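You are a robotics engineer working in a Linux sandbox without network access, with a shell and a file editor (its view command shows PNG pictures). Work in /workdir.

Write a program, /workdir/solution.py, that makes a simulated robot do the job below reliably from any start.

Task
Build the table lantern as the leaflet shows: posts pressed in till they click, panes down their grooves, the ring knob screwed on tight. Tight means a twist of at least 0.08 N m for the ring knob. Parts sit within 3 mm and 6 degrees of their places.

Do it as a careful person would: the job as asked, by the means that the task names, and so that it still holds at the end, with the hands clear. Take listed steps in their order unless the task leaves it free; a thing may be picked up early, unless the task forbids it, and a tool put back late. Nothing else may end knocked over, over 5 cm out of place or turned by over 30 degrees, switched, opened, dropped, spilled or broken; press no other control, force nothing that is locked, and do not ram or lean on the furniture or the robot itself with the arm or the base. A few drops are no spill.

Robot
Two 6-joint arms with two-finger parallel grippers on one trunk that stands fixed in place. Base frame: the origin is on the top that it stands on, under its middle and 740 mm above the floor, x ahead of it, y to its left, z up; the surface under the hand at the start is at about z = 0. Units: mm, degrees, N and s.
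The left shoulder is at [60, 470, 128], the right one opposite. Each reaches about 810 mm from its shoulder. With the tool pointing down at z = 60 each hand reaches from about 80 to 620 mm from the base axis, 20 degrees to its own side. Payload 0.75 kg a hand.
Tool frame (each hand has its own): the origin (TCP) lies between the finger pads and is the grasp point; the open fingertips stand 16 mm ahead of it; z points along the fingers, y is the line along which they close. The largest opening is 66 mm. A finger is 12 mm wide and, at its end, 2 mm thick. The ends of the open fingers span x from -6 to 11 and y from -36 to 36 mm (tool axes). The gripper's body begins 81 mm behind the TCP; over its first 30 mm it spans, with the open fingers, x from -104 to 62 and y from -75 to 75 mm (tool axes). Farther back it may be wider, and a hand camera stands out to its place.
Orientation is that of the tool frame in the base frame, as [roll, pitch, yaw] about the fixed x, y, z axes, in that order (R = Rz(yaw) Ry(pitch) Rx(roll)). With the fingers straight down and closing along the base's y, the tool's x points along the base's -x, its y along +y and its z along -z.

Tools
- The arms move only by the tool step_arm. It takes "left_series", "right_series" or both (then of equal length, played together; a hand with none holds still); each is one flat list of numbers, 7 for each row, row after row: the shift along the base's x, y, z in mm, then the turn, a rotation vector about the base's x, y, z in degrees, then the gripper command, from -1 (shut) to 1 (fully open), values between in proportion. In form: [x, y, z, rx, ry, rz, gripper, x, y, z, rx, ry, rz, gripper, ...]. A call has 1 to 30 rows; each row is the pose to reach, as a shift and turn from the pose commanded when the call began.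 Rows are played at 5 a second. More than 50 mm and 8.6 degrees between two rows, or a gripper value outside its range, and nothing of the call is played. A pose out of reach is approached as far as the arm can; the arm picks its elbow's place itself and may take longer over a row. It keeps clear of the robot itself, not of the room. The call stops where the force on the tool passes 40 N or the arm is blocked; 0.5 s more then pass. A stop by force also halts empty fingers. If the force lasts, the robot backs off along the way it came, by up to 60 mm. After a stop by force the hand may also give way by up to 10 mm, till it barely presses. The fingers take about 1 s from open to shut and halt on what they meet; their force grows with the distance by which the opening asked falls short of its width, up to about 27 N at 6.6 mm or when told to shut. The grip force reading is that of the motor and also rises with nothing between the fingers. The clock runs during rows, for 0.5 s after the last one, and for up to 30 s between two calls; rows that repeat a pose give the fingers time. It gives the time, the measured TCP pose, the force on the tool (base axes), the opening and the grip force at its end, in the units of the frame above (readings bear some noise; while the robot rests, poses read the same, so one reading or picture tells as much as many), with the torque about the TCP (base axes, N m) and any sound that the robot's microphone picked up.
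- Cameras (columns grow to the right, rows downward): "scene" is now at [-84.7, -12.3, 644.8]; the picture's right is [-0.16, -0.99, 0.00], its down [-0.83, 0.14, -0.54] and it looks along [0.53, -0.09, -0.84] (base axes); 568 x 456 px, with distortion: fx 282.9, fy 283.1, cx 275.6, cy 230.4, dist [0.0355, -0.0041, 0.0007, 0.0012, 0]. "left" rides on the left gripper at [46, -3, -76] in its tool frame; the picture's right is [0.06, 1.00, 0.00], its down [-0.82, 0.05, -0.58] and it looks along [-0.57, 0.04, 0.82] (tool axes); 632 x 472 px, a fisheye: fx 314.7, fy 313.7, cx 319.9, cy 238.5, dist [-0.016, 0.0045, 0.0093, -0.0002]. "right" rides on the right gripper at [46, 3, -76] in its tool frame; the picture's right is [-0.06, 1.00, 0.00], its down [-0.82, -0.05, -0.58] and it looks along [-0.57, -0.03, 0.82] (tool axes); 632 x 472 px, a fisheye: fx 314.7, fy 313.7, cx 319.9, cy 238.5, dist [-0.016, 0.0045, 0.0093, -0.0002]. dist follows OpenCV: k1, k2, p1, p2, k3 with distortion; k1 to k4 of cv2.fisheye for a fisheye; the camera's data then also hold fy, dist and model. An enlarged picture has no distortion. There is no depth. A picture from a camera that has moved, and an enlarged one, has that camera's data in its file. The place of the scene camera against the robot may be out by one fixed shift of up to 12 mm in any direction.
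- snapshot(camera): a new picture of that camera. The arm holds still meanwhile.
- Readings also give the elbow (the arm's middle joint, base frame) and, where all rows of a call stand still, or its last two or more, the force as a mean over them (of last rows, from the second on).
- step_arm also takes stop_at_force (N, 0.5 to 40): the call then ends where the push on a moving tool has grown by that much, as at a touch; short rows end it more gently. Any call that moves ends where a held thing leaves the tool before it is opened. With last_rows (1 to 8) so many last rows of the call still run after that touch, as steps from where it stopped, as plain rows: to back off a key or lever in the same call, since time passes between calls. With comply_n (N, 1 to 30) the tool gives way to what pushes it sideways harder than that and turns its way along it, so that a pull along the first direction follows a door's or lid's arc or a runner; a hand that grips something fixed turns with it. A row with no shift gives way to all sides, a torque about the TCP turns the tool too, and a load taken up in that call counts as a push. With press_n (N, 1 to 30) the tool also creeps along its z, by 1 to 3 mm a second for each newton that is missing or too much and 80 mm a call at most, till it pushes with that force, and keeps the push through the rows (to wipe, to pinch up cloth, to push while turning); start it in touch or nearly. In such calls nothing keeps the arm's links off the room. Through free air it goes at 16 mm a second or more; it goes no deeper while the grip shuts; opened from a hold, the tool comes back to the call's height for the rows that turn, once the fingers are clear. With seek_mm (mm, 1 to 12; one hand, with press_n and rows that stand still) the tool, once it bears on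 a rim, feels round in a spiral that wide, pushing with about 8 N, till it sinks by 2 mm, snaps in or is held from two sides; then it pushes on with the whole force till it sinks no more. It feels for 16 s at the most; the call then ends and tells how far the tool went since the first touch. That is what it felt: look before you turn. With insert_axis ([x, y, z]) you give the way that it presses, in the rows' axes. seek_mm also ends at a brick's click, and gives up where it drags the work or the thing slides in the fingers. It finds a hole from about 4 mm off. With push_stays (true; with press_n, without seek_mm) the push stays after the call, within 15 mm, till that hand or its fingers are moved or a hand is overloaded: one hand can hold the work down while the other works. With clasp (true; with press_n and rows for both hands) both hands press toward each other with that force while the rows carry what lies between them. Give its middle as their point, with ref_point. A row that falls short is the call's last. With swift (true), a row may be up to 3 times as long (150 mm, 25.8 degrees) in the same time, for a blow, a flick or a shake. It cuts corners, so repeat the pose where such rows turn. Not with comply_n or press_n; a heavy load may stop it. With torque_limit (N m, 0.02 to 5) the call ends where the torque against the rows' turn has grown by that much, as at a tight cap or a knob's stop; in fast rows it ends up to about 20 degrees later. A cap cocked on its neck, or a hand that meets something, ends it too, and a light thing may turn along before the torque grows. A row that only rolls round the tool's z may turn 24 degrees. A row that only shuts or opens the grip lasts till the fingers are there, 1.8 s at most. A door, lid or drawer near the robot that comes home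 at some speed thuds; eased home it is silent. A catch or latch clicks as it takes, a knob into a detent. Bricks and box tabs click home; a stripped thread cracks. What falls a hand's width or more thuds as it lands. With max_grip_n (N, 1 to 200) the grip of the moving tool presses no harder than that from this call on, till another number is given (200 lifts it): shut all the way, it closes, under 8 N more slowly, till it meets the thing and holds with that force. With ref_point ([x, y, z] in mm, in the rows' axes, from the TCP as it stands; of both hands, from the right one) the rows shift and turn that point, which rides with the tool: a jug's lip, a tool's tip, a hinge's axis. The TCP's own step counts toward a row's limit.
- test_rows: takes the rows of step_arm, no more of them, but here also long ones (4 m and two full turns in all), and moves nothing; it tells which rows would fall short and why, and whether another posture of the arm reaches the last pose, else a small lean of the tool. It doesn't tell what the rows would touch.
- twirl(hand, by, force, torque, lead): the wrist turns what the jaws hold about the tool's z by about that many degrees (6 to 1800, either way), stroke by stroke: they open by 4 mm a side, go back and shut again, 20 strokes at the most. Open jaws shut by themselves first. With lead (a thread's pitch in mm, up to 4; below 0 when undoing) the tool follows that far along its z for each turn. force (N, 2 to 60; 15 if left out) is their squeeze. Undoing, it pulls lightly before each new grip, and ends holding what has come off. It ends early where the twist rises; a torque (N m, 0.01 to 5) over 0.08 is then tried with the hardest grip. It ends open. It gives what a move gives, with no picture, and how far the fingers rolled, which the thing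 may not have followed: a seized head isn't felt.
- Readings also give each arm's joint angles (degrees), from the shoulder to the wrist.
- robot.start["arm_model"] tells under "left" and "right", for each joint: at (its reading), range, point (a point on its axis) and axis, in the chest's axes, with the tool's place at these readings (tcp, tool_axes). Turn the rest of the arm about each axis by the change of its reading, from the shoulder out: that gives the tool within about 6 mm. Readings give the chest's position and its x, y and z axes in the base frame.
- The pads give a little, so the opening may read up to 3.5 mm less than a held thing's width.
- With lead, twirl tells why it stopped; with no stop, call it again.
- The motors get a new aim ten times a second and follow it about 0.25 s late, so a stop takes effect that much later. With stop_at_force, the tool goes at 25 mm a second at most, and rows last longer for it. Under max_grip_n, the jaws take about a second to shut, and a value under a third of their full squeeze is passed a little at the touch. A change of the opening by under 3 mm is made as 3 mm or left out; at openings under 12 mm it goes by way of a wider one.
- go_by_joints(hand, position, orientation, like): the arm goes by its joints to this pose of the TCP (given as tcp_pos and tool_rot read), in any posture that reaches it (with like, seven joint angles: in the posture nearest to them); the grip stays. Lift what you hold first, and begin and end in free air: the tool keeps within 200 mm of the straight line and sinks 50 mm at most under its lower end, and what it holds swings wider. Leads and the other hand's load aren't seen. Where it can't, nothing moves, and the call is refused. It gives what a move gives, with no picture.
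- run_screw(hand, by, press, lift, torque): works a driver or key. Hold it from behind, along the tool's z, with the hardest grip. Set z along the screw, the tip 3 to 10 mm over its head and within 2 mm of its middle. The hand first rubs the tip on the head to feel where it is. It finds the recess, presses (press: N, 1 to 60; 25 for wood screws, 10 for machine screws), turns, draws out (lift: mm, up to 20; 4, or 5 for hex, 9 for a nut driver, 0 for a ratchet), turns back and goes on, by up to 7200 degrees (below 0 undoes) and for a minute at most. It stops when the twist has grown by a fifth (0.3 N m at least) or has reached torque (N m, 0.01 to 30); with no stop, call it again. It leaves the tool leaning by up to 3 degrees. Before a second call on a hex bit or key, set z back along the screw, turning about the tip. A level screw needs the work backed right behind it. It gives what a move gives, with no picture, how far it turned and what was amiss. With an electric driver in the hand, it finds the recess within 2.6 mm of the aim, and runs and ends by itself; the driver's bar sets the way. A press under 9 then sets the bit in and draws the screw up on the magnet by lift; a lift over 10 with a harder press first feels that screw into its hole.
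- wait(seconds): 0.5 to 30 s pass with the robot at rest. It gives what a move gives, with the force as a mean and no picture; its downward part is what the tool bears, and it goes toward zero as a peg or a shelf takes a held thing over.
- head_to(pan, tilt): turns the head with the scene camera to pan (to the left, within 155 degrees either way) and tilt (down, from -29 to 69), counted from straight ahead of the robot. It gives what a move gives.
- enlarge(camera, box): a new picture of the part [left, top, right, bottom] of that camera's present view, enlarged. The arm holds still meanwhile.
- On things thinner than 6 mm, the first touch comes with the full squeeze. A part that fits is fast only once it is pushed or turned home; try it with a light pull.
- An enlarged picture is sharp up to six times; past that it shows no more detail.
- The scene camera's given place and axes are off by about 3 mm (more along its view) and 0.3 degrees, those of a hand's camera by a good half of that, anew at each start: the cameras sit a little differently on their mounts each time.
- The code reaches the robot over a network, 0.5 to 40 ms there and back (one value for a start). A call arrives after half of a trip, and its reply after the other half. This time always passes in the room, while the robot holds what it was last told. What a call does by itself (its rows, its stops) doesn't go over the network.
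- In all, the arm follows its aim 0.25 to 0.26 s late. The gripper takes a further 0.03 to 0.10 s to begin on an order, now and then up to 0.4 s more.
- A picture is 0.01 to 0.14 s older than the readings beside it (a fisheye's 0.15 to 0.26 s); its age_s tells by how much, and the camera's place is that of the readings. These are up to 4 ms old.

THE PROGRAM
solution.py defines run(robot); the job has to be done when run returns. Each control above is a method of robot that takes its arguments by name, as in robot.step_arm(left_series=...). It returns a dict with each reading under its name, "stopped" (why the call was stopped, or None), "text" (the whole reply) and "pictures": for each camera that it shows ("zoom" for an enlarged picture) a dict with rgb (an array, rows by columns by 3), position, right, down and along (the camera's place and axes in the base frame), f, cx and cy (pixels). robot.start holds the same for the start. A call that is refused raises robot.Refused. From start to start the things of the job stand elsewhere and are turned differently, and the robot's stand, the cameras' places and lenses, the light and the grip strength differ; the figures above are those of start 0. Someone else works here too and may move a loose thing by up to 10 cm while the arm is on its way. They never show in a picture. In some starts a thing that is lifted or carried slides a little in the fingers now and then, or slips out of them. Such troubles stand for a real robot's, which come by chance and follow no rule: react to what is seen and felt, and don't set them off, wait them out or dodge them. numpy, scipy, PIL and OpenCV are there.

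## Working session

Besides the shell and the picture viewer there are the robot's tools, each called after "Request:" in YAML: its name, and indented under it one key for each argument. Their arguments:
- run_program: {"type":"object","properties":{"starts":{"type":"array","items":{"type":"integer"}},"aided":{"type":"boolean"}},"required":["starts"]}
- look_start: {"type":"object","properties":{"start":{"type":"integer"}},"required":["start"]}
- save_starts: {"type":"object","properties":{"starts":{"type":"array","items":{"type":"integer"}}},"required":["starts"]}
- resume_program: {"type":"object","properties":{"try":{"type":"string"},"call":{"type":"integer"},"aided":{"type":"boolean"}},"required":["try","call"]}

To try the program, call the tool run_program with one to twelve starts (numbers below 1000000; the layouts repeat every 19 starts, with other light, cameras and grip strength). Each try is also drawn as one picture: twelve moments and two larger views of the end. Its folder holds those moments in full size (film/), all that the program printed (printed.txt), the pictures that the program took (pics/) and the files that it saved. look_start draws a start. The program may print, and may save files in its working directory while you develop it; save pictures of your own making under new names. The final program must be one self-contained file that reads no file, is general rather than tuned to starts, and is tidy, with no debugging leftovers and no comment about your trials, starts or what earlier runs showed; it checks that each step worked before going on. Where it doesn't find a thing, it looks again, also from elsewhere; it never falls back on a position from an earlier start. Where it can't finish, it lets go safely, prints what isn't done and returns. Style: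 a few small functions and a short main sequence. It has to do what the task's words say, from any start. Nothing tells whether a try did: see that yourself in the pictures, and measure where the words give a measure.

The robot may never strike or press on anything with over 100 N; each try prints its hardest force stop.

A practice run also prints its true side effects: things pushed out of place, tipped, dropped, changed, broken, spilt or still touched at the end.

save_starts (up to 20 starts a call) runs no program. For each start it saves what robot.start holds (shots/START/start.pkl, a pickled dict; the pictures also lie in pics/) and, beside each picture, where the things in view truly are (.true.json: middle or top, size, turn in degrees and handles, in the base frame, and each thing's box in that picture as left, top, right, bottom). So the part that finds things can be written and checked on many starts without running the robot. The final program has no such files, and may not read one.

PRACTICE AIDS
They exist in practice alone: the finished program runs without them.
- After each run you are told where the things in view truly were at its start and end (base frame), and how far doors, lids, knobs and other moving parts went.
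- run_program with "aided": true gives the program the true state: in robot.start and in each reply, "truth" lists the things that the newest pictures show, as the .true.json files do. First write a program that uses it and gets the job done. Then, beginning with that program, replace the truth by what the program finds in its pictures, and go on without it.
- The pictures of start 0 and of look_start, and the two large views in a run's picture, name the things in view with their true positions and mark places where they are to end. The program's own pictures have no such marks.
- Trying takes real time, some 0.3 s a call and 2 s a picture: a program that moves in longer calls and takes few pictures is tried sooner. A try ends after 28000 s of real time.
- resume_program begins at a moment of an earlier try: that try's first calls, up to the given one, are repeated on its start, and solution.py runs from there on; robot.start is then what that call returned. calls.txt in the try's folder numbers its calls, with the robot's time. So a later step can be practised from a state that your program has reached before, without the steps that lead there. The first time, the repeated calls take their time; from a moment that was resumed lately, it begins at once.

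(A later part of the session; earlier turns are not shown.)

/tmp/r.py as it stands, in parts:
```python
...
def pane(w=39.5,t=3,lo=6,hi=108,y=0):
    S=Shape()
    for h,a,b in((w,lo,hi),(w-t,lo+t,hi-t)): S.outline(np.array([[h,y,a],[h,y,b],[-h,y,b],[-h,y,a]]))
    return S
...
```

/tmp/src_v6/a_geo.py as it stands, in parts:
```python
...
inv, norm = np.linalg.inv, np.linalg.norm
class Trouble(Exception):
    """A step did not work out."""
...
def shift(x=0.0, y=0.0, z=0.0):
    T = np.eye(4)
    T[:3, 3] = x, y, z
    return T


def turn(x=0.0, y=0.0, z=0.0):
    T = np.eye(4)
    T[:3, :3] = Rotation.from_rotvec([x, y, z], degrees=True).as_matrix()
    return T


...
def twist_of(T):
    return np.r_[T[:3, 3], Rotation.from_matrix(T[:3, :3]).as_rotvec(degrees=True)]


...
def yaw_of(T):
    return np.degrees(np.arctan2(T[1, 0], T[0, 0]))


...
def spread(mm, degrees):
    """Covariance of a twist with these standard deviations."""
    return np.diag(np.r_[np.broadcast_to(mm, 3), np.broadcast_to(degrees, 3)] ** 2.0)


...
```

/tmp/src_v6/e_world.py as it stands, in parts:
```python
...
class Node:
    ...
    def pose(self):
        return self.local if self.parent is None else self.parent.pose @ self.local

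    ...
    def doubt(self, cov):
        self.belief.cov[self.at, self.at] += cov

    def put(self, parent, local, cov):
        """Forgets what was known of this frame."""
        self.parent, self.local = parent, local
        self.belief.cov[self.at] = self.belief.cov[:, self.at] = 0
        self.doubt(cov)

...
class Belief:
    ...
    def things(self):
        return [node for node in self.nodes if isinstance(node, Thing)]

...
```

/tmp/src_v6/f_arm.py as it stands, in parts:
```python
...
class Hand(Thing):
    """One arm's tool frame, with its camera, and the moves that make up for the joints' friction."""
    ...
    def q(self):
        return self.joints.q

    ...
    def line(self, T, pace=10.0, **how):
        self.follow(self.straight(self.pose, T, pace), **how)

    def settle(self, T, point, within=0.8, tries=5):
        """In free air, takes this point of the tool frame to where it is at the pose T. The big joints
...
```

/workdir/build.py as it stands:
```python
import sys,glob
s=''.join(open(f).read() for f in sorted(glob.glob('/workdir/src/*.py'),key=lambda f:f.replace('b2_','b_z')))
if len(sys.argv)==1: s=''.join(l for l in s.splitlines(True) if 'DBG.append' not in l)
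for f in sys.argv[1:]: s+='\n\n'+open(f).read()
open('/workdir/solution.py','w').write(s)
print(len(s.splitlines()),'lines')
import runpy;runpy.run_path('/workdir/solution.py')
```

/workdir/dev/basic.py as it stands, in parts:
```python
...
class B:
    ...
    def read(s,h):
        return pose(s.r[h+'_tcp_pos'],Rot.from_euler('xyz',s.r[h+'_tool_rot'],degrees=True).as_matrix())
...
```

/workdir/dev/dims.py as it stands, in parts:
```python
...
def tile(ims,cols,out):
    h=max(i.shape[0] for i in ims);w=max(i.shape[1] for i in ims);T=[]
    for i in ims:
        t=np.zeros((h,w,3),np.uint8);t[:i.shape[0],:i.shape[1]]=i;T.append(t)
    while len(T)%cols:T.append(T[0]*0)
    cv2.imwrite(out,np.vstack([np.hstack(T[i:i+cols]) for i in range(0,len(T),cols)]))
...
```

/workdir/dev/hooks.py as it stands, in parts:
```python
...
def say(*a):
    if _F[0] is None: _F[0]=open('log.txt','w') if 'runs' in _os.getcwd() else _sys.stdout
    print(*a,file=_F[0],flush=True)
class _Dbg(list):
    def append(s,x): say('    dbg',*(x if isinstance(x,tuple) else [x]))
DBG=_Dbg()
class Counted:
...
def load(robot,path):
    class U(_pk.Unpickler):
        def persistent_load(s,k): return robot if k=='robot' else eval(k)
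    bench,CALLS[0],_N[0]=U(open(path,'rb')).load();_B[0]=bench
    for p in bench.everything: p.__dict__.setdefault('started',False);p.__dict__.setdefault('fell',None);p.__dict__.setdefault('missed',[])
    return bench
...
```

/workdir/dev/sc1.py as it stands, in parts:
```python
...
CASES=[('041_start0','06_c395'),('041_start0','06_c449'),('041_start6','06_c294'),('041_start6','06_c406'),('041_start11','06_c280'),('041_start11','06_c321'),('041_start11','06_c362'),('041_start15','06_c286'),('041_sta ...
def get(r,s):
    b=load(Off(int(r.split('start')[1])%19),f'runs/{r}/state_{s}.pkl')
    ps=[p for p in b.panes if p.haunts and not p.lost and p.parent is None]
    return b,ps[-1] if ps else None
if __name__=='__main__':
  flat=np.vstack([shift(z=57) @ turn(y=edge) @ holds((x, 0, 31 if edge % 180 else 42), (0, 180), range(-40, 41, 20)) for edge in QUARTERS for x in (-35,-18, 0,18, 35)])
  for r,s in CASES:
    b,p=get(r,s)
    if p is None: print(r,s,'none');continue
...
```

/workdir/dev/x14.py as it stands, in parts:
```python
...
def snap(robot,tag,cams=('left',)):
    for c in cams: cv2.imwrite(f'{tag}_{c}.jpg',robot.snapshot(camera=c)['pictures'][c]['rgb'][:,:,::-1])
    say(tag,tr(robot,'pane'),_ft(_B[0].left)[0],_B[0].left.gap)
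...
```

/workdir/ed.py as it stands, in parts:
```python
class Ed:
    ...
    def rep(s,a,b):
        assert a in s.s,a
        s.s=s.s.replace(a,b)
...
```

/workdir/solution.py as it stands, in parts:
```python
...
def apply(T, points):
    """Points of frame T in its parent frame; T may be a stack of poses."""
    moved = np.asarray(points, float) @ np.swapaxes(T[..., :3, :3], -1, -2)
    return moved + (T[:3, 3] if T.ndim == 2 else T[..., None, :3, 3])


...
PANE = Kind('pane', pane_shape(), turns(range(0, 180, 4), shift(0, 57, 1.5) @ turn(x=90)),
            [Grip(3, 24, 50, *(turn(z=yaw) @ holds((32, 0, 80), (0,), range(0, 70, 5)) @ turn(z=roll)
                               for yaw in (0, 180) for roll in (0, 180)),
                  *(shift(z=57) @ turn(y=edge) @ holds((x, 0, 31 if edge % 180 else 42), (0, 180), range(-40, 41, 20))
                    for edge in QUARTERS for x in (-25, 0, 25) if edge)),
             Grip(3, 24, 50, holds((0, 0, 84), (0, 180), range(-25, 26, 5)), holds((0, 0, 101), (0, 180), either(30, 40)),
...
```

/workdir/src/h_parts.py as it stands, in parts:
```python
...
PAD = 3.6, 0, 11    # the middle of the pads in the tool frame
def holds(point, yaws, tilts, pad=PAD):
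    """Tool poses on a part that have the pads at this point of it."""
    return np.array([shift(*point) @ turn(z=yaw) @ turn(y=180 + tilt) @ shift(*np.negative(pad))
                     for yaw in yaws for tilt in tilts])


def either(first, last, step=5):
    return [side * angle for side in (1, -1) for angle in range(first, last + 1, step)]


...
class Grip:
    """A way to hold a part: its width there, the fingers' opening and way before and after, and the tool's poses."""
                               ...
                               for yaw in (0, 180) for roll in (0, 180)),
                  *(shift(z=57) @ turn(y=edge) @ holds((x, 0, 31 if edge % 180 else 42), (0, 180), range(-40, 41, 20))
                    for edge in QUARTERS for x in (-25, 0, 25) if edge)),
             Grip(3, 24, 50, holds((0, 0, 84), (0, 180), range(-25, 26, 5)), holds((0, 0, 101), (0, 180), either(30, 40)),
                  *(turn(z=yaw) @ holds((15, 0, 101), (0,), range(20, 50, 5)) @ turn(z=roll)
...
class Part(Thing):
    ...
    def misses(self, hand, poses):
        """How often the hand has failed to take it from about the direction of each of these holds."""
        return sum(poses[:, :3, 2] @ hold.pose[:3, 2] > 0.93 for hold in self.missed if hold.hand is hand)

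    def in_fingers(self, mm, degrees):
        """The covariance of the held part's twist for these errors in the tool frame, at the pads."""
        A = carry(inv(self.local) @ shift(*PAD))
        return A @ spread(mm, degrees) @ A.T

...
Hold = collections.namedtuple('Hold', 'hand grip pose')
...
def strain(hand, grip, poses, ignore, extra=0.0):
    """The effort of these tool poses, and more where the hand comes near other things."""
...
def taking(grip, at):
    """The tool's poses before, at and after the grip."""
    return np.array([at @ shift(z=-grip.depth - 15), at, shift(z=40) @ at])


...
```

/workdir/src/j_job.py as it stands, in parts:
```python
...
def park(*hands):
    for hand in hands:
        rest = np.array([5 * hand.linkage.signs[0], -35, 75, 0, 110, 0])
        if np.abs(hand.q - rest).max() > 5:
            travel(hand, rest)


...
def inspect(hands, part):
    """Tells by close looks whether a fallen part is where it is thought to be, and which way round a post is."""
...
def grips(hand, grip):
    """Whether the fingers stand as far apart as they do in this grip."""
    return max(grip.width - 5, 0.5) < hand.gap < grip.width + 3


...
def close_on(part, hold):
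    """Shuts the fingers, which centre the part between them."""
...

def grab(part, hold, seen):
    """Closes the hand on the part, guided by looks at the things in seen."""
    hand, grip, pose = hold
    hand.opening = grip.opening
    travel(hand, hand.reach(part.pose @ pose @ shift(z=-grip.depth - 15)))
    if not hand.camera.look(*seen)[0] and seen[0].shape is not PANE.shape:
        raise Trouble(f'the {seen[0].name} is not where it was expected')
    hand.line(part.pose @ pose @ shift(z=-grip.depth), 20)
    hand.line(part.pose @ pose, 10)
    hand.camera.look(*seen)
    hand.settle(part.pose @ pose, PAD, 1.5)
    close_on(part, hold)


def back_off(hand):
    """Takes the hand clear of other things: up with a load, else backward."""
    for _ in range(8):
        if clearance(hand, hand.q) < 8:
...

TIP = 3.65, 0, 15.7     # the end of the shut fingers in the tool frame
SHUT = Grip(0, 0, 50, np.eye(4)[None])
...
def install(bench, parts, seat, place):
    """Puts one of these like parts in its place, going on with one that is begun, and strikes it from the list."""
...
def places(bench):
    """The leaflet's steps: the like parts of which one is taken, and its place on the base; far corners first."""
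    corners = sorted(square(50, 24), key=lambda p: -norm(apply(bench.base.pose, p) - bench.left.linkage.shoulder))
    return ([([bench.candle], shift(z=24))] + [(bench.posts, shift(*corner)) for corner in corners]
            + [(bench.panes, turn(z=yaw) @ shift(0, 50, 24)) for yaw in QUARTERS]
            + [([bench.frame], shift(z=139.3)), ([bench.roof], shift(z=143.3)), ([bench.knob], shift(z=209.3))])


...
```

```bash
cd /workdir && python3 - <<'E'
s=open('dev/sc1.py').read()
s=s.replace("ps=[p for p in b.panes if p.haunts and not p.lost and p.parent is None]","ps=[p for p in b.everything if p.kind is PANE and not p.lost and p.parent is None];print([apply(p.pose,p.shape.middle) for p in ps])")
open('dev/sc1.py','w').write(s)
E
export OMP_NUM_THREADS=1 OPENBLAS_NUM_THREADS=1; time python3 dev/sc1.py; tail -20 runs/041_start6/solution.py
```

```text
[]
041_start0 06_c395 none
[array([472.6,  -3.7,   4.3])]
041_start0 06_c449 mid [472.6  -3.7   4.3] slope 0 low 2.5 plain inf
    44 10:400/0@inf,0@inf 20:172/0@inf,0@inf 30:136/0@inf,0@inf 40:128/0@inf,0@inf 50:120/0@inf,0@inf 60:84/0@inf,0@inf
    66 10:400/0@inf,0@inf 20:172/0@inf,0@inf 30:136/0@inf,0@inf 40:128/0@inf,0@inf 50:120/0@inf,0@inf 60:84/0@inf,0@inf
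[]
041_start6 06_c294 none
[array([330.8, 173.8,  46.7])]
041_start6 06_c406 mid [330.8 173.8  46.7] slope 79 low 1.2 plain 8.616813377939392
    44 10:400/39@1,1@6 20:172/15@1,0@inf 30:136/14@1,0@inf 40:128/14@2,0@inf 50:120/22@3,0@inf 60:84/17@4,0@inf
    66 10:400/36@1,0@inf 20:172/15@1,0@inf 30:136/14@1,0@inf 40:128/18@2,0@inf 50:120/24@3,0@inf 60:84/17@5,0@inf
[]
041_start11 06_c280 none
[]
041_start11 06_c321 none
[array([423. , 149.6,  17.1])]
041_start11 06_c362 mid [423.  149.6  17.1] slope 13 low 1.9 plain inf
    44 10:400/0@inf,0@inf 20:172/0@inf,0@inf 30:136/0@inf,0@inf 40:128/0@inf,0@inf 50:120/6@4,0@inf 60:84/4@3,0@inf
    66 10:400/0@inf,0@inf 20:172/0@inf,0@inf 30:136/0@inf,0@inf 40:128/1@9,0@inf 50:120/8@4,0@inf 60:84/4@3,0@inf
[]
041_start15 06_c286 none
[]
041_start15 06_c333 none
[]
041_start15 06_c374 none
[array([298.3, 102.6,  21.5])]
046_start42 09_c377 mid [298.3 102.6  21.5] slope 21 low -1.7 plain inf
    44 10:400/0@inf,0@inf 20:172/12@8,0@inf 30:136/18@5,0@inf 40:128/19@3,0@inf 50:120/22@2,0@inf 60:84/22@1,6@3
    66 10:400/1@12,0@inf 20:172/26@8,0@inf 30:136/18@4,0@inf 40:128/18@2,0@inf 50:120/22@2,1@5 60:84/22@1,4@3
DROPS={6:1,7:1,8:1,9:1}
_K=[0]
def _inst2(b,parts,seat,place): _N[0]=_K[0]
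def build(bench,steps):
    for k,(parts,place) in enumerate(steps[:9]):
        _K[0]=k+1
        for attempt in range(2 if k>4 else 4):
            try:
                if attempt:
                    free_hands(bench);find(bench)
                    if k>4:
                        cv2.imwrite(f'scene{k+1}.jpg',bench.left.robot.enlarge(camera='scene',box=[100,90,420,330])['pictures']['zoom']['rgb'][:,:,::-1])
                        say(' TRUTH',[(t['centre'],t['yaw'],t['tilt']) for t in bench.left.robot.truth if 'snow' in t['name']])
                install(bench,parts,bench.base,place);break
            except Trouble as t: print(k+1,str(t)[:50])
        else:
            for p in [p for p in parts if p.haunts]: parts.remove(p);p.haunts=[];p.gone=True;bench.everything.remove(p)
            free_hands(bench)
_pick=pick
def pick(part,hold): _N[0]=_K[0];_pick(part,hold)
real	0m16.586s
user	0m14.217s
sys	0m2.330s
```

```bash
cd /workdir && python3 - <<'E'
s=open('dev/sc1.py').read()
s=s.replace("ps=[p for p in b.everything if p.kind is PANE and not p.lost and p.parent is None];print([apply(p.pose,p.shape.middle) for p in ps])","ps=[p for p in b.base.belief.things() if p.name=='pane' and not p.lost and p.parent is None]")
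s=s.replace("return b,ps[-1] if ps else None","return b,min(ps,key=lambda p:norm(apply(p.pose,p.shape.middle)-at)) if ps else None").replace("def get(r,s)","def get(r,s,at)").replace("for r,s in CASES:\n    b,p=get(r,s)","for r,s,at in CASES:\n    b,p=get(r,s,at)")
import re
s=re.sub(r"CASES=.*\n","CASES=[('041_start0','06_c395',(461,100,19)),('041_start6','06_c294',(413,429,21)),('041_start11','06_c280',(404,132,14)),('041_start11','06_c321',(420,140,16)),('041_start15','06_c286',(468,443,22)),('041_start15','06_c333',(345,56,67)),('041_start15','06_c374',(537,248,49)),('046_start42','09_c377',(298,102,21))]\n",s,1)
open('dev/sc1.py','w').write(s)
E
export OMP_NUM_THREADS=1 OPENBLAS_NUM_THREADS=1; time python3 dev/sc1.py; ls runs/041_start6/*.jpg
```

```text
runs/041_start6/scene6.jpg
runs/041_start6/scene7.jpg
runs/041_start6/scene8.jpg
runs/041_start6/scene9.jpg<stdin>:5: DeprecationWarning: 'count' is passed as positional argument
Traceback (most recent call last):
  File "/workdir/dev/sc1.py", line 13, in <module>
    print(r,s,'mid',apply(p.pose,p.shape.middle),'slope %.0f'%np.degrees(np.arccos(abs(p.pose[2,1]))),'low %.1f'%apply(p.pose,box_points(p.shape))[:,2].min(),'plain',min(w.cost for w in ways_to_hold(b.hands,p)))
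                                                                                                                                                                                          ~~~~~~~~~~~~^^^^^^^^^^^
  File "<string>", line 1227, in ways_to_hold
  File "<string>", line 1152, in misses
AttributeError: 'Part' object has no attribute 'missed'. Did you mean: 'misses'?

real	0m0.753s
user	0m0.660s
sys	0m0.083s
```

```bash
cd /workdir && sed -i "s/for p in bench.everything: p.__dict__.setdefault('started'/for p in bench.base.belief.things(): p.__dict__.setdefault('started'/" dev/hooks.py && python3 build.py dev/hooks.py && export OMP_NUM_THREADS=1 OPENBLAS_NUM_THREADS=1; time python3 dev/sc1.py; python3 - <<'E'
import cv2,glob,numpy as np
ims=[cv2.putText(cv2.resize(cv2.imread(f),(400,300)),f[9:],(5,20),0,.5,(0,255,255)) for f in sorted(glob.glob('runs/041_*/scene?.jpg'))]
ims+=[0*ims[0]]*(16-len(ims))
cv2.imwrite('/tmp/m.jpg',np.vstack([np.hstack(ims[i:i+4]) for i in range(0,16,4)]))
E
```

```text
1980 lines
041_start0 06_c395 mid [462.2  97.4  17.9] slope 22 low -0.7 plain inf
    44 10:400/0@inf,0@inf 20:172/0@inf,0@inf 30:136/0@inf,0@inf 40:128/0@inf,0@inf 50:120/1@5,0@inf 60:84/0@inf,0@inf
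    66 10:400/0@inf,0@inf 20:172/0@inf,0@inf 30:136/0@inf,0@inf 40:128/0@inf,0@inf 50:120/0@inf,0@inf 60:84/0@inf,0@inf
041_start6 06_c294 mid [413.7 429.   20.8] slope 18 low 1.7 plain inf
    44 10:400/0@inf,0@inf 20:172/0@inf,0@inf 30:136/0@inf,0@inf 40:128/0@inf,0@inf 50:120/6@4,0@inf 60:84/3@4,0@inf
    66 10:400/0@inf,0@inf 20:172/0@inf,0@inf 30:136/0@inf,0@inf 40:128/0@inf,0@inf 50:120/6@4,0@inf 60:84/4@4,0@inf
041_start11 06_c280 mid [404.6 131.9  14. ] slope 14 low 1.2 plain inf
    44 10:400/0@inf,0@inf 20:172/0@inf,0@inf 30:136/0@inf,1@8 40:128/0@inf,2@7 50:120/0@inf,2@4 60:84/2@3,2@4
    66 10:400/0@inf,0@inf 20:172/0@inf,1@11 30:136/0@inf,1@8 40:128/1@5,2@5 50:120/0@inf,3@4 60:84/2@3,2@5
041_start11 06_c321 mid [420.5 140.6  16.4] slope 12 low 1.4 plain inf
    44 10:400/0@inf,0@inf 20:172/0@inf,0@inf 30:136/0@inf,0@inf 40:128/0@inf,0@inf 50:120/0@inf,0@inf 60:84/0@inf,0@inf
    66 10:400/0@inf,0@inf 20:172/0@inf,0@inf 30:136/0@inf,0@inf 40:128/2@6,0@inf 50:120/0@inf,0@inf 60:84/0@inf,0@inf
041_start15 06_c286 mid [468.4 443.6  22.6] slope 19 low 2.8 plain inf
    44 10:400/0@inf,0@inf 20:172/0@inf,0@inf 30:136/0@inf,0@inf 40:128/1@4,0@inf 50:120/5@2,0@inf 60:84/21@2,0@inf
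    66 10:400/0@inf,0@inf 20:172/0@inf,0@inf 30:136/0@inf,0@inf 40:128/1@3,0@inf 50:120/8@2,0@inf 60:84/22@1,0@inf
041_start15 06_c333 mid [344.9  55.7  66.9] slope 70 low 23.6 plain 9.615775800647535
    44 10:400/42@3,45@2 20:172/26@2,12@4 30:136/12@2,13@5 40:128/4@3,16@7 50:120/1@4,16@9 60:84/0@inf,11@11
    66 10:400/10@3,42@2 20:172/3@3,13@4 30:136/3@2,13@5 40:128/3@3,18@7 50:120/0@inf,16@9 60:84/1@6,12@11
041_start15 06_c374 mid [536.7 248.2  49.6] slope 56 low 1.5 plain inf
    44 10:400/10@7,0@inf 20:172/0@inf,0@inf 30:136/2@5,0@inf 40:128/9@4,0@inf 50:120/12@4,0@inf 60:84/11@4,0@inf
    66 10:400/10@7,0@inf 20:172/0@inf,0@inf 30:136/2@5,0@inf 40:128/9@4,0@inf 50:120/10@4,0@inf 60:84/5@4,0@inf
046_start42 09_c377 mid [298.3 102.6  21.5] slope 21 low -1.7 plain inf
    44 10:400/0@inf,0@inf 20:172/12@8,0@inf 30:136/18@5,0@inf 40:128/19@3,0@inf 50:120/22@2,0@inf 60:84/22@1,6@3
    66 10:400/1@12,0@inf 20:172/26@8,0@inf 30:136/18@4,0@inf 40:128/18@2,0@inf 50:120/22@2,1@5 60:84/22@1,4@3
real	0m33.177s
user	0m28.028s
sys	0m4.915s
```

View /tmp/m.jpg

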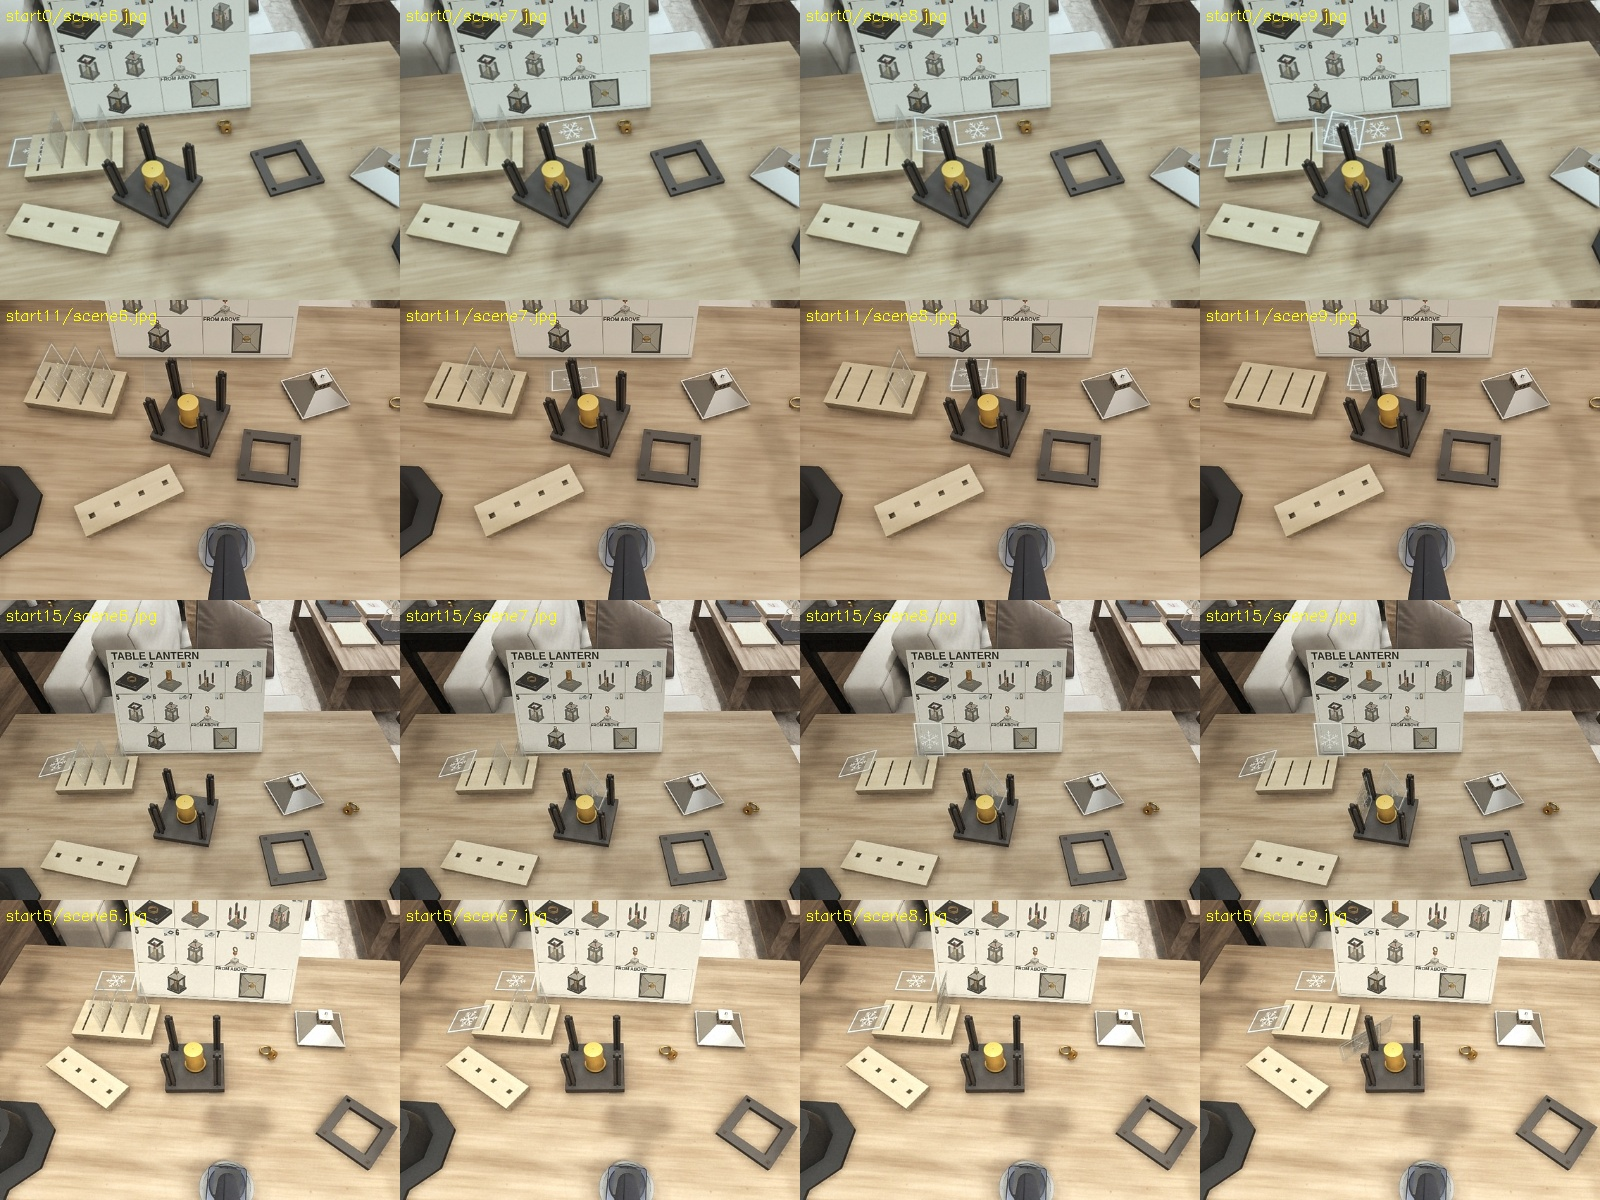

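```bash
cd /workdir && python3 - <<'E'
from ed import Ed
with Ed('src/h_parts.py') as e:
    e.rep('''def either(first''','''def edge_holds(swing=np.eye(4)):
    """Tool poses on a pane that have the pads just inside one of its edges, moved by a swing about that edge."""
    return np.vstack([shift(z=57) @ turn(y=edge) @ shift(z=45.5 if edge % 180 else 57) @ swing
                      @ holds((x, 0, -15), (0, 180), range(-40, 41, 20)) for edge in QUARTERS for x in (-30, 0, 30)])


def either(first''')
    e.rep('''                  *(shift(z=57) @ turn(y=edge) @ holds((x, 0, 31 if edge % 180 else 42), (0, 180), range(-40, 41, 20))
                    for edge in QUARTERS for x in (-25, 0, 25) if edge)),
''','''                  edge_holds()),
''')
with Ed('src/j_job.py') as e:
    e.rep('''TIP = 3.65''','''SCOOP = Grip(44, 44, 40, *(edge_holds(turn(x=slant) @ shift(0, -17 * np.sign(slant), lift))
                           for slant in either(20, 60, 10) for lift in (0, 5)))


def scoop(hands, pane):
    """Takes a pane that lies too flat for a square grip: one finger reaches under a raised edge,
    and the pane swings into the grip as it is lifted."""
    extra = np.repeat(np.abs(np.repeat(either(20, 60, 10), 2)) / 10 + np.tile([0, 2], 10), len(edge_holds()))
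    costs = np.array([strain(hand, SCOOP, taking(SCOOP, pane.pose @ SCOOP.holds), [pane],
                             extra + 3 * pane.misses(hand, SCOOP.holds)) for hand in hands])
    if costs.min() == np.inf:
        raise Trouble('no finger can get under the pane')
    h, i = np.unravel_index(costs.argmin(), costs.shape)
    hand, slanted = hands[h], SCOOP.holds[i]
    DBG.append(('scoop', hand.name, costs.min(), np.isfinite(costs).sum(), 'slant', np.repeat(either(20, 60, 10), 2)[i // 120], 'lift', i // 120 % 2, 'hold', np.unravel_index(i % 120, (4, 3, 2, 5))))
    pane.missed.append(Hold(hand, SCOOP, slanted))
    if not inspect([hand], pane):
        raise Trouble('the pane is not where it was expected')
    approach(pane, pane.missed[-1], [pane])
    DBG.append(('at', twist_of(inv(pane.pose @ slanted) @ hand.pose), hand.force))
    hand.grip(0)
    DBG.append(('shut', hand.gap, hand.force))
    hand.line(shift(z=90) @ hand.pose, 6, free=False)
    DBG.append(('up', hand.gap, hand.force))
    hold = Hold(hand, PANE.grips[0], edge_holds()[i % len(edge_holds())])
    pane.put(None, hand.pose @ inv(hold.pose), spread(1, 1))
    close_on(pane, hold)
    pane.doubt(pane.in_fingers([5, 0.1, 5], [0.1, 10, 0.1]))


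TIP = 3.65''')
    e.rep('''def grab(part, hold, seen):
    """Closes the hand on the part, guided by looks at the things in seen."""''','''def approach(part, hold, seen):
    """Sets the open fingers round the part, guided by looks at the things in seen."""''')
    e.rep('''    hand.settle(part.pose @ pose, PAD, 1.5)
    close_on(part, hold)
''','''    hand.settle(part.pose @ pose, PAD, 1.5)


def grab(part, hold, seen):
    approach(part, hold, seen)
    close_on(part, hold)
''')
E
cat > dev/x15.py <<'E'
CASE=('046_start42','09_c377',(298,102,21))
def truth_of(robot,at):
    robot.snapshot(camera='scene');return sorted([(t['centre'],t['yaw'],t['tilt']) for t in robot.truth or [] if 'snow' in t['name']],key=lambda t:norm(np.subtract(t[0],at)))[:1]
def snap(robot,tag,cams):
    for c in cams: cv2.imwrite(f'{tag}_{c}.jpg',robot.snapshot(camera=c)['pictures'][c]['rgb'][:,:,::-1])
_grip=Hand.grip
def grip(self,o):
    sc=_sys._getframe(1).f_code.co_name=='scoop'
    if sc: snap(self.robot,'pre%d'%CALLS[0],[self.name])
    _grip(self,o)
    if sc: snap(self.robot,'shut%d'%CALLS[0],[self.name])
Hand.grip=grip
def run(robot):
  robot=Counted(robot)
  try:
    b=load(robot,f'/workdir/runs/{CASE[0]}/state_{CASE[1]}.pkl')
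    ps=[p for p in b.base.belief.things() if p.name=='pane' and not p.lost and p.parent is None]
    p=min(ps,key=lambda p:norm(apply(p.pose,p.shape.middle)-CASE[2]))
    if p not in b.everything: b.everything.append(p);b.panes.append(p)
    p.haunts=p.haunts or [(None,p.pose)]
    say('truth',truth_of(robot,CASE[2]),'est',apply(p.pose,p.shape.middle))
    park(*b.hands)
    try: scoop(b.hands,p)
    finally:
        for h in b.hands: snap(robot,'after',[h.name])
        m=apply(p.pose,p.shape.middle);say('truth',truth_of(robot,m),'est',m,yaw_of(p.pose),np.degrees(np.arccos(p.pose[2,2])))
    free=[pl for ps,pl in places(b) if ps is b.panes and not any(q.parent is b.base and norm(q.local[:3,3]-pl[:3,3])<9 for q in b.everything)]
    install(b,b.panes,b.base,free[0]);say('truth',truth_of(robot,p.pose[:3,3]+[0,0,57]))
  except Exception: say(_tb.format_exc())
E
python3 build.py dev/hooks.py dev/x15.py
```

```text
2050 lines
```

Request:
resume_program:
  try: "046_start42"
  call: 377
  aided: true

```text
start 42: the program ran to its end; ended at 844 s after 62 calls; force stops 0; side effects: none; picture: runs/049_start42/film.png
truly, at the start (base frame, mm): cast lantern base middle [157.0, 11.0, 17.0], turned -2.0 degrees; snowflake pane middle [257.0, 394.0, 64.0], turned -3.0 degrees; snowflake pane middle [255.0, 344.0, 64.0], turned -3.0 degrees; snowflake pane middle [253.0, 294.0, 64.0], turned -3.0 degrees; snowflake pane middle [251.0, 244.0, 64.0], turned -3.0 degrees; beeswax candle middle [98.0, -161.0, 35.0], turned -22.0 degrees; top frame middle [253.0, -344.0, 6.0], turned 158.0 degrees; lantern roof middle [228.0, -175.0, 38.0], turned -99.0 degrees; corner post middle [70.0, 316.0, 76.0], turned -100.0 degrees; corner post middle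 [62.0, 266.0, 76.0], turned -100.0 degrees; corner post middle [53.0, 217.0, 76.0], turned -100.0 degrees; corner post middle [45.0, 168.0, 76.0], turned -100.0 degrees; ring knob middle [291.0, 91.0, 8.0], turned -7.0 degrees; lantern leaflet middle [450.0, -57.0, 133.0], turned -91.0 degrees; pane board middle [254.0, 317.0, 13.0], turned -93.0 degrees; post board middle [58.0, 242.0, 11.0], turned -100.0 degrees
truly, at the end (base frame, mm): cast lantern base middle [222.0, -29.0, 17.0], turned -14.0 degrees; snowflake pane middle [211.0, -78.0, 81.0], turned 166.0 degrees; snowflake pane middle [233.0, 19.0, 81.0], turned -14.0 degrees; snowflake pane middle [271.0, -42.0, 81.0], turned 77.0 degrees; snowflake pane middle [173.0, -17.0, 81.0], turned -104.0 degrees; beeswax candle middle [222.0, -29.0, 59.0], turned -35.0 degrees; top frame middle [253.0, -344.0, 6.0], turned 158.0 degrees; lantern roof middle [228.0, -175.0, 38.0], turned -99.0 degrees; corner post middle [162.0, -66.0, 79.0], turned -13.0 degrees; corner post middle [259.0, -90.0, 79.0], turned -13.0 degrees; corner post middle [282.0, 7.0, 79.0], turned -14.0 degrees; corner post middle [185.0, 31.0, 79.0], turned -14.0 degrees; ring knob middle [288.0, 92.0, 8.0], turned -8.0 degrees; lantern leaflet middle [451.0, -57.0, 133.0], turned -92.0 degrees; post board middle [57.0, 242.0, 11.0], turned -100.0 degrees; pane board middle [254.0, 317.0, 13.0], turned -93.0 degrees
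```

```bash
cd /workdir && cut -c1-210 runs/049_start42/log.txt; python3 - <<'E'
import cv2,glob,numpy as np
fs=sorted(glob.glob('runs/049_start42/*.jpg'),key=lambda f:('pre' not in f,'shut' not in f));print(fs)
ims=[cv2.imread(f) for f in fs]
cv2.imwrite('/tmp/m.jpg',np.vstack([np.hstack(ims[:2]),np.hstack(ims[2:4])]))
E
```

```text
truth [([303.0, 101.0, 23.0], -18.0, 96)] est [298.3 102.6  21.5]
    dbg scoop left 6.874600574388697 157 slant 50 lift 0 hold (np.int64(3), np.int64(2), np.int64(1), np.int64(1))
 inspect pane None [298.3 102.6  21.5] [34.8 93.1 11.1] truth [([303.0, 101.0, 23.0], -18.0, 96)]
 peer left [-50.8   3.  104.9   0.2  72.1  39.1]
  [000 c380] left>pane 0.82 n687 d[ 0.2 -0.3  0.  -0.  -0.  -0. ] chi0 sd[0.6 0.5 0.7 0.3 0.3 0.4]
 inspected True [298.5 102.6  21.6] [34.7 93.1 11.1] c380 t736 r724
  [001 c382] left>pane 0.83 n674 d[ 1.   0.2  0.7  0.2 -0.1 -0. ] chi1 sd[0.5 0.4 0.5 0.2 0.2 0.3]
  [002 c385] left>pane 0.79 n570 d[ 0.5 -0.   0.1  0.1 -0.3 -0. ] chi1 sd[0.4 0.3 0.4 0.2 0.2 0.2]
    dbg at [-1.4 -0.4  0.4  0.3  0.3  0. ] [-1.5, 1.5, 0.9]
    dbg shut 16.5 [-1.9, 3.5, 11.0]
    dbg up 1.8 [0.4, 0.8, -2.4]
truth [([296.0, 101.0, 104.0], -17.0, 92)] est [295.7 106.   96.5] -2.5206933779060843 83.2400843534213
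== 9 pane c394 t751 r752
 way 12.5 [('left', [-42.0, -0.0, 87.0, -147.0, 0.0, -103.0]), ('right', [26.0, 0.0, 4.0, 0.0, -0.0, 0.0]), ('left', [4.0, 0.0, 95.0, 0.0, 180.0, 0.0])]
  [--- c397] left>pane hidden
  [003 c399] right>left 0.75 n228 d[-0.3 -2.3  2.2  0.5 -1.9 -0.9] chi21 sd[1.3 0.1 1.3 0.2 0.3 0.3]
  [004 c402] right>left 0.65/0.66 n229 d[-2.2 -0.3  4.   0.1 -0.5 -0. ] chi10 sd[1.1 0.1 1.4 0.2 0.3 0.3]
 grabbed gap 1.8 hold err [ 1.4  0.   1.8 -0.  -0.   0. ] grip 25.1
  [--- c408] right>pane hidden
  [005 c410] left>right 0.65/0.65 n227 d[-2.7 -4.2  6.7  0.2  0.3 -0.6] chi16 sd[0.7 0.1 1.8 0.3 0.3 0.4]
  [006 c413] left>right 0.60/0.60 n229 d[-1.3 -0.2  1.7 -0.4 -0.5 -1.2] chi11 sd[0.8 0.1 1.5 0.2 0.3 0.4]
 grabbed gap 1.8 hold err [-0.5  0.  -1.7  0.  -0.3 -0. ] grip 24.6
 put_in c419 t806 r838
 peer right [ 37.2  -6.3 111.   40.8  65.8 -83.7]
  [007 c422] left>base 0.61/0.59 n676 d[-0.3  0.  -0.2 -0.1  0.1  0. ] chi0 sd[0.7 0.5 1.1 0.2 0.2 0.3]
  [--- c422] left>pane hidden
  [008 c423] right>base 0.74/0.74 n1159 d[-0.3  1.  -0.5  0.2  0.   0.1] chi1 sd[0.7 0.6 0.8 0.2 0.2 0.2]
  [009 c423] right>pane 0.79 n215 d[-9.4  1.1  1.3 -0.2  2.3 -0. ] chi2 sd[1.  1.  0.5 0.5 0.8 0.5]
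 hover [ -0.9   0.4 128.8  -1.7  -0.9   0.1] q [-69.4  24.6  51.5   2.  100.5 -55.7]
  [010 c428] left>base 0.64/0.65 n1027 d[ 0.4 -0.1 -0.2 -0.  -0.1  0.1] chi0 sd[0.5 0.4 0.9 0.2 0.2 0.2]
  [--- c428] left>pane hidden
  [011 c429] right>base 0.72/0.73 n1298 d[-0.2  0.2  0.2  0.1 -0.   0. ] chi1 sd[0.5 0.4 0.6 0.2 0.2 0.2]
  [012 c429] right>pane 0.81 n293 d[-0.9  1.1  0.3 -0.2 -0.1  0.1] chi3 sd[0.7 0.8 0.4 0.5 0.5 0.5]
 hover [ -0.7   0.6 129.1  -1.7  -1.    0.1] q [-69.3  24.6  51.5   2.1 100.5 -55.6]
 enter True [  0.9  -1.1 103.7  -0.   -0.1   0. ] [1.0, -3.8, 0.0] [0.09, 0.0, -0.02]
 down [ 0.4 -0.1  0.9 -0.1 -0.1 -0.5] [1.0, 0.9, 7.4] [0.16, 0.25, 0.02] 2.1
  [013 c437] left>base 0.70/0.70 n1379 d[ 0.2  0.  -0.2 -0.   0.   0. ] chi0 sd[0.4 0.3 0.5 0.2 0.2 0.1]
  [--- c437] left>pane hidden
  [014 c438] right>base 0.78 n1478 d[-0.3 -0.1  0.3  0.1 -0.1 -0. ] chi1 sd[0.4 0.3 0.5 0.1 0.2 0.1]
  [015 c438] right>pane 0.66/0.64 n256 d[ 2.4 -1.3  2.6  1.6  0.9  2.2] chi19 sd[0.7 0.9 0.7 0.7 0.5 0.7]
    dbg sits [ 1.3 -0.1  0.8  0.4  0.6  1.8]
truth [([233.0, 19.0, 81.0], -14.0, 180)]
['runs/049_start42/pre386_left.jpg', 'runs/049_start42/shut388_left.jpg', 'runs/049_start42/after_left.jpg', 'runs/049_start42/after_right.jpg']
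```

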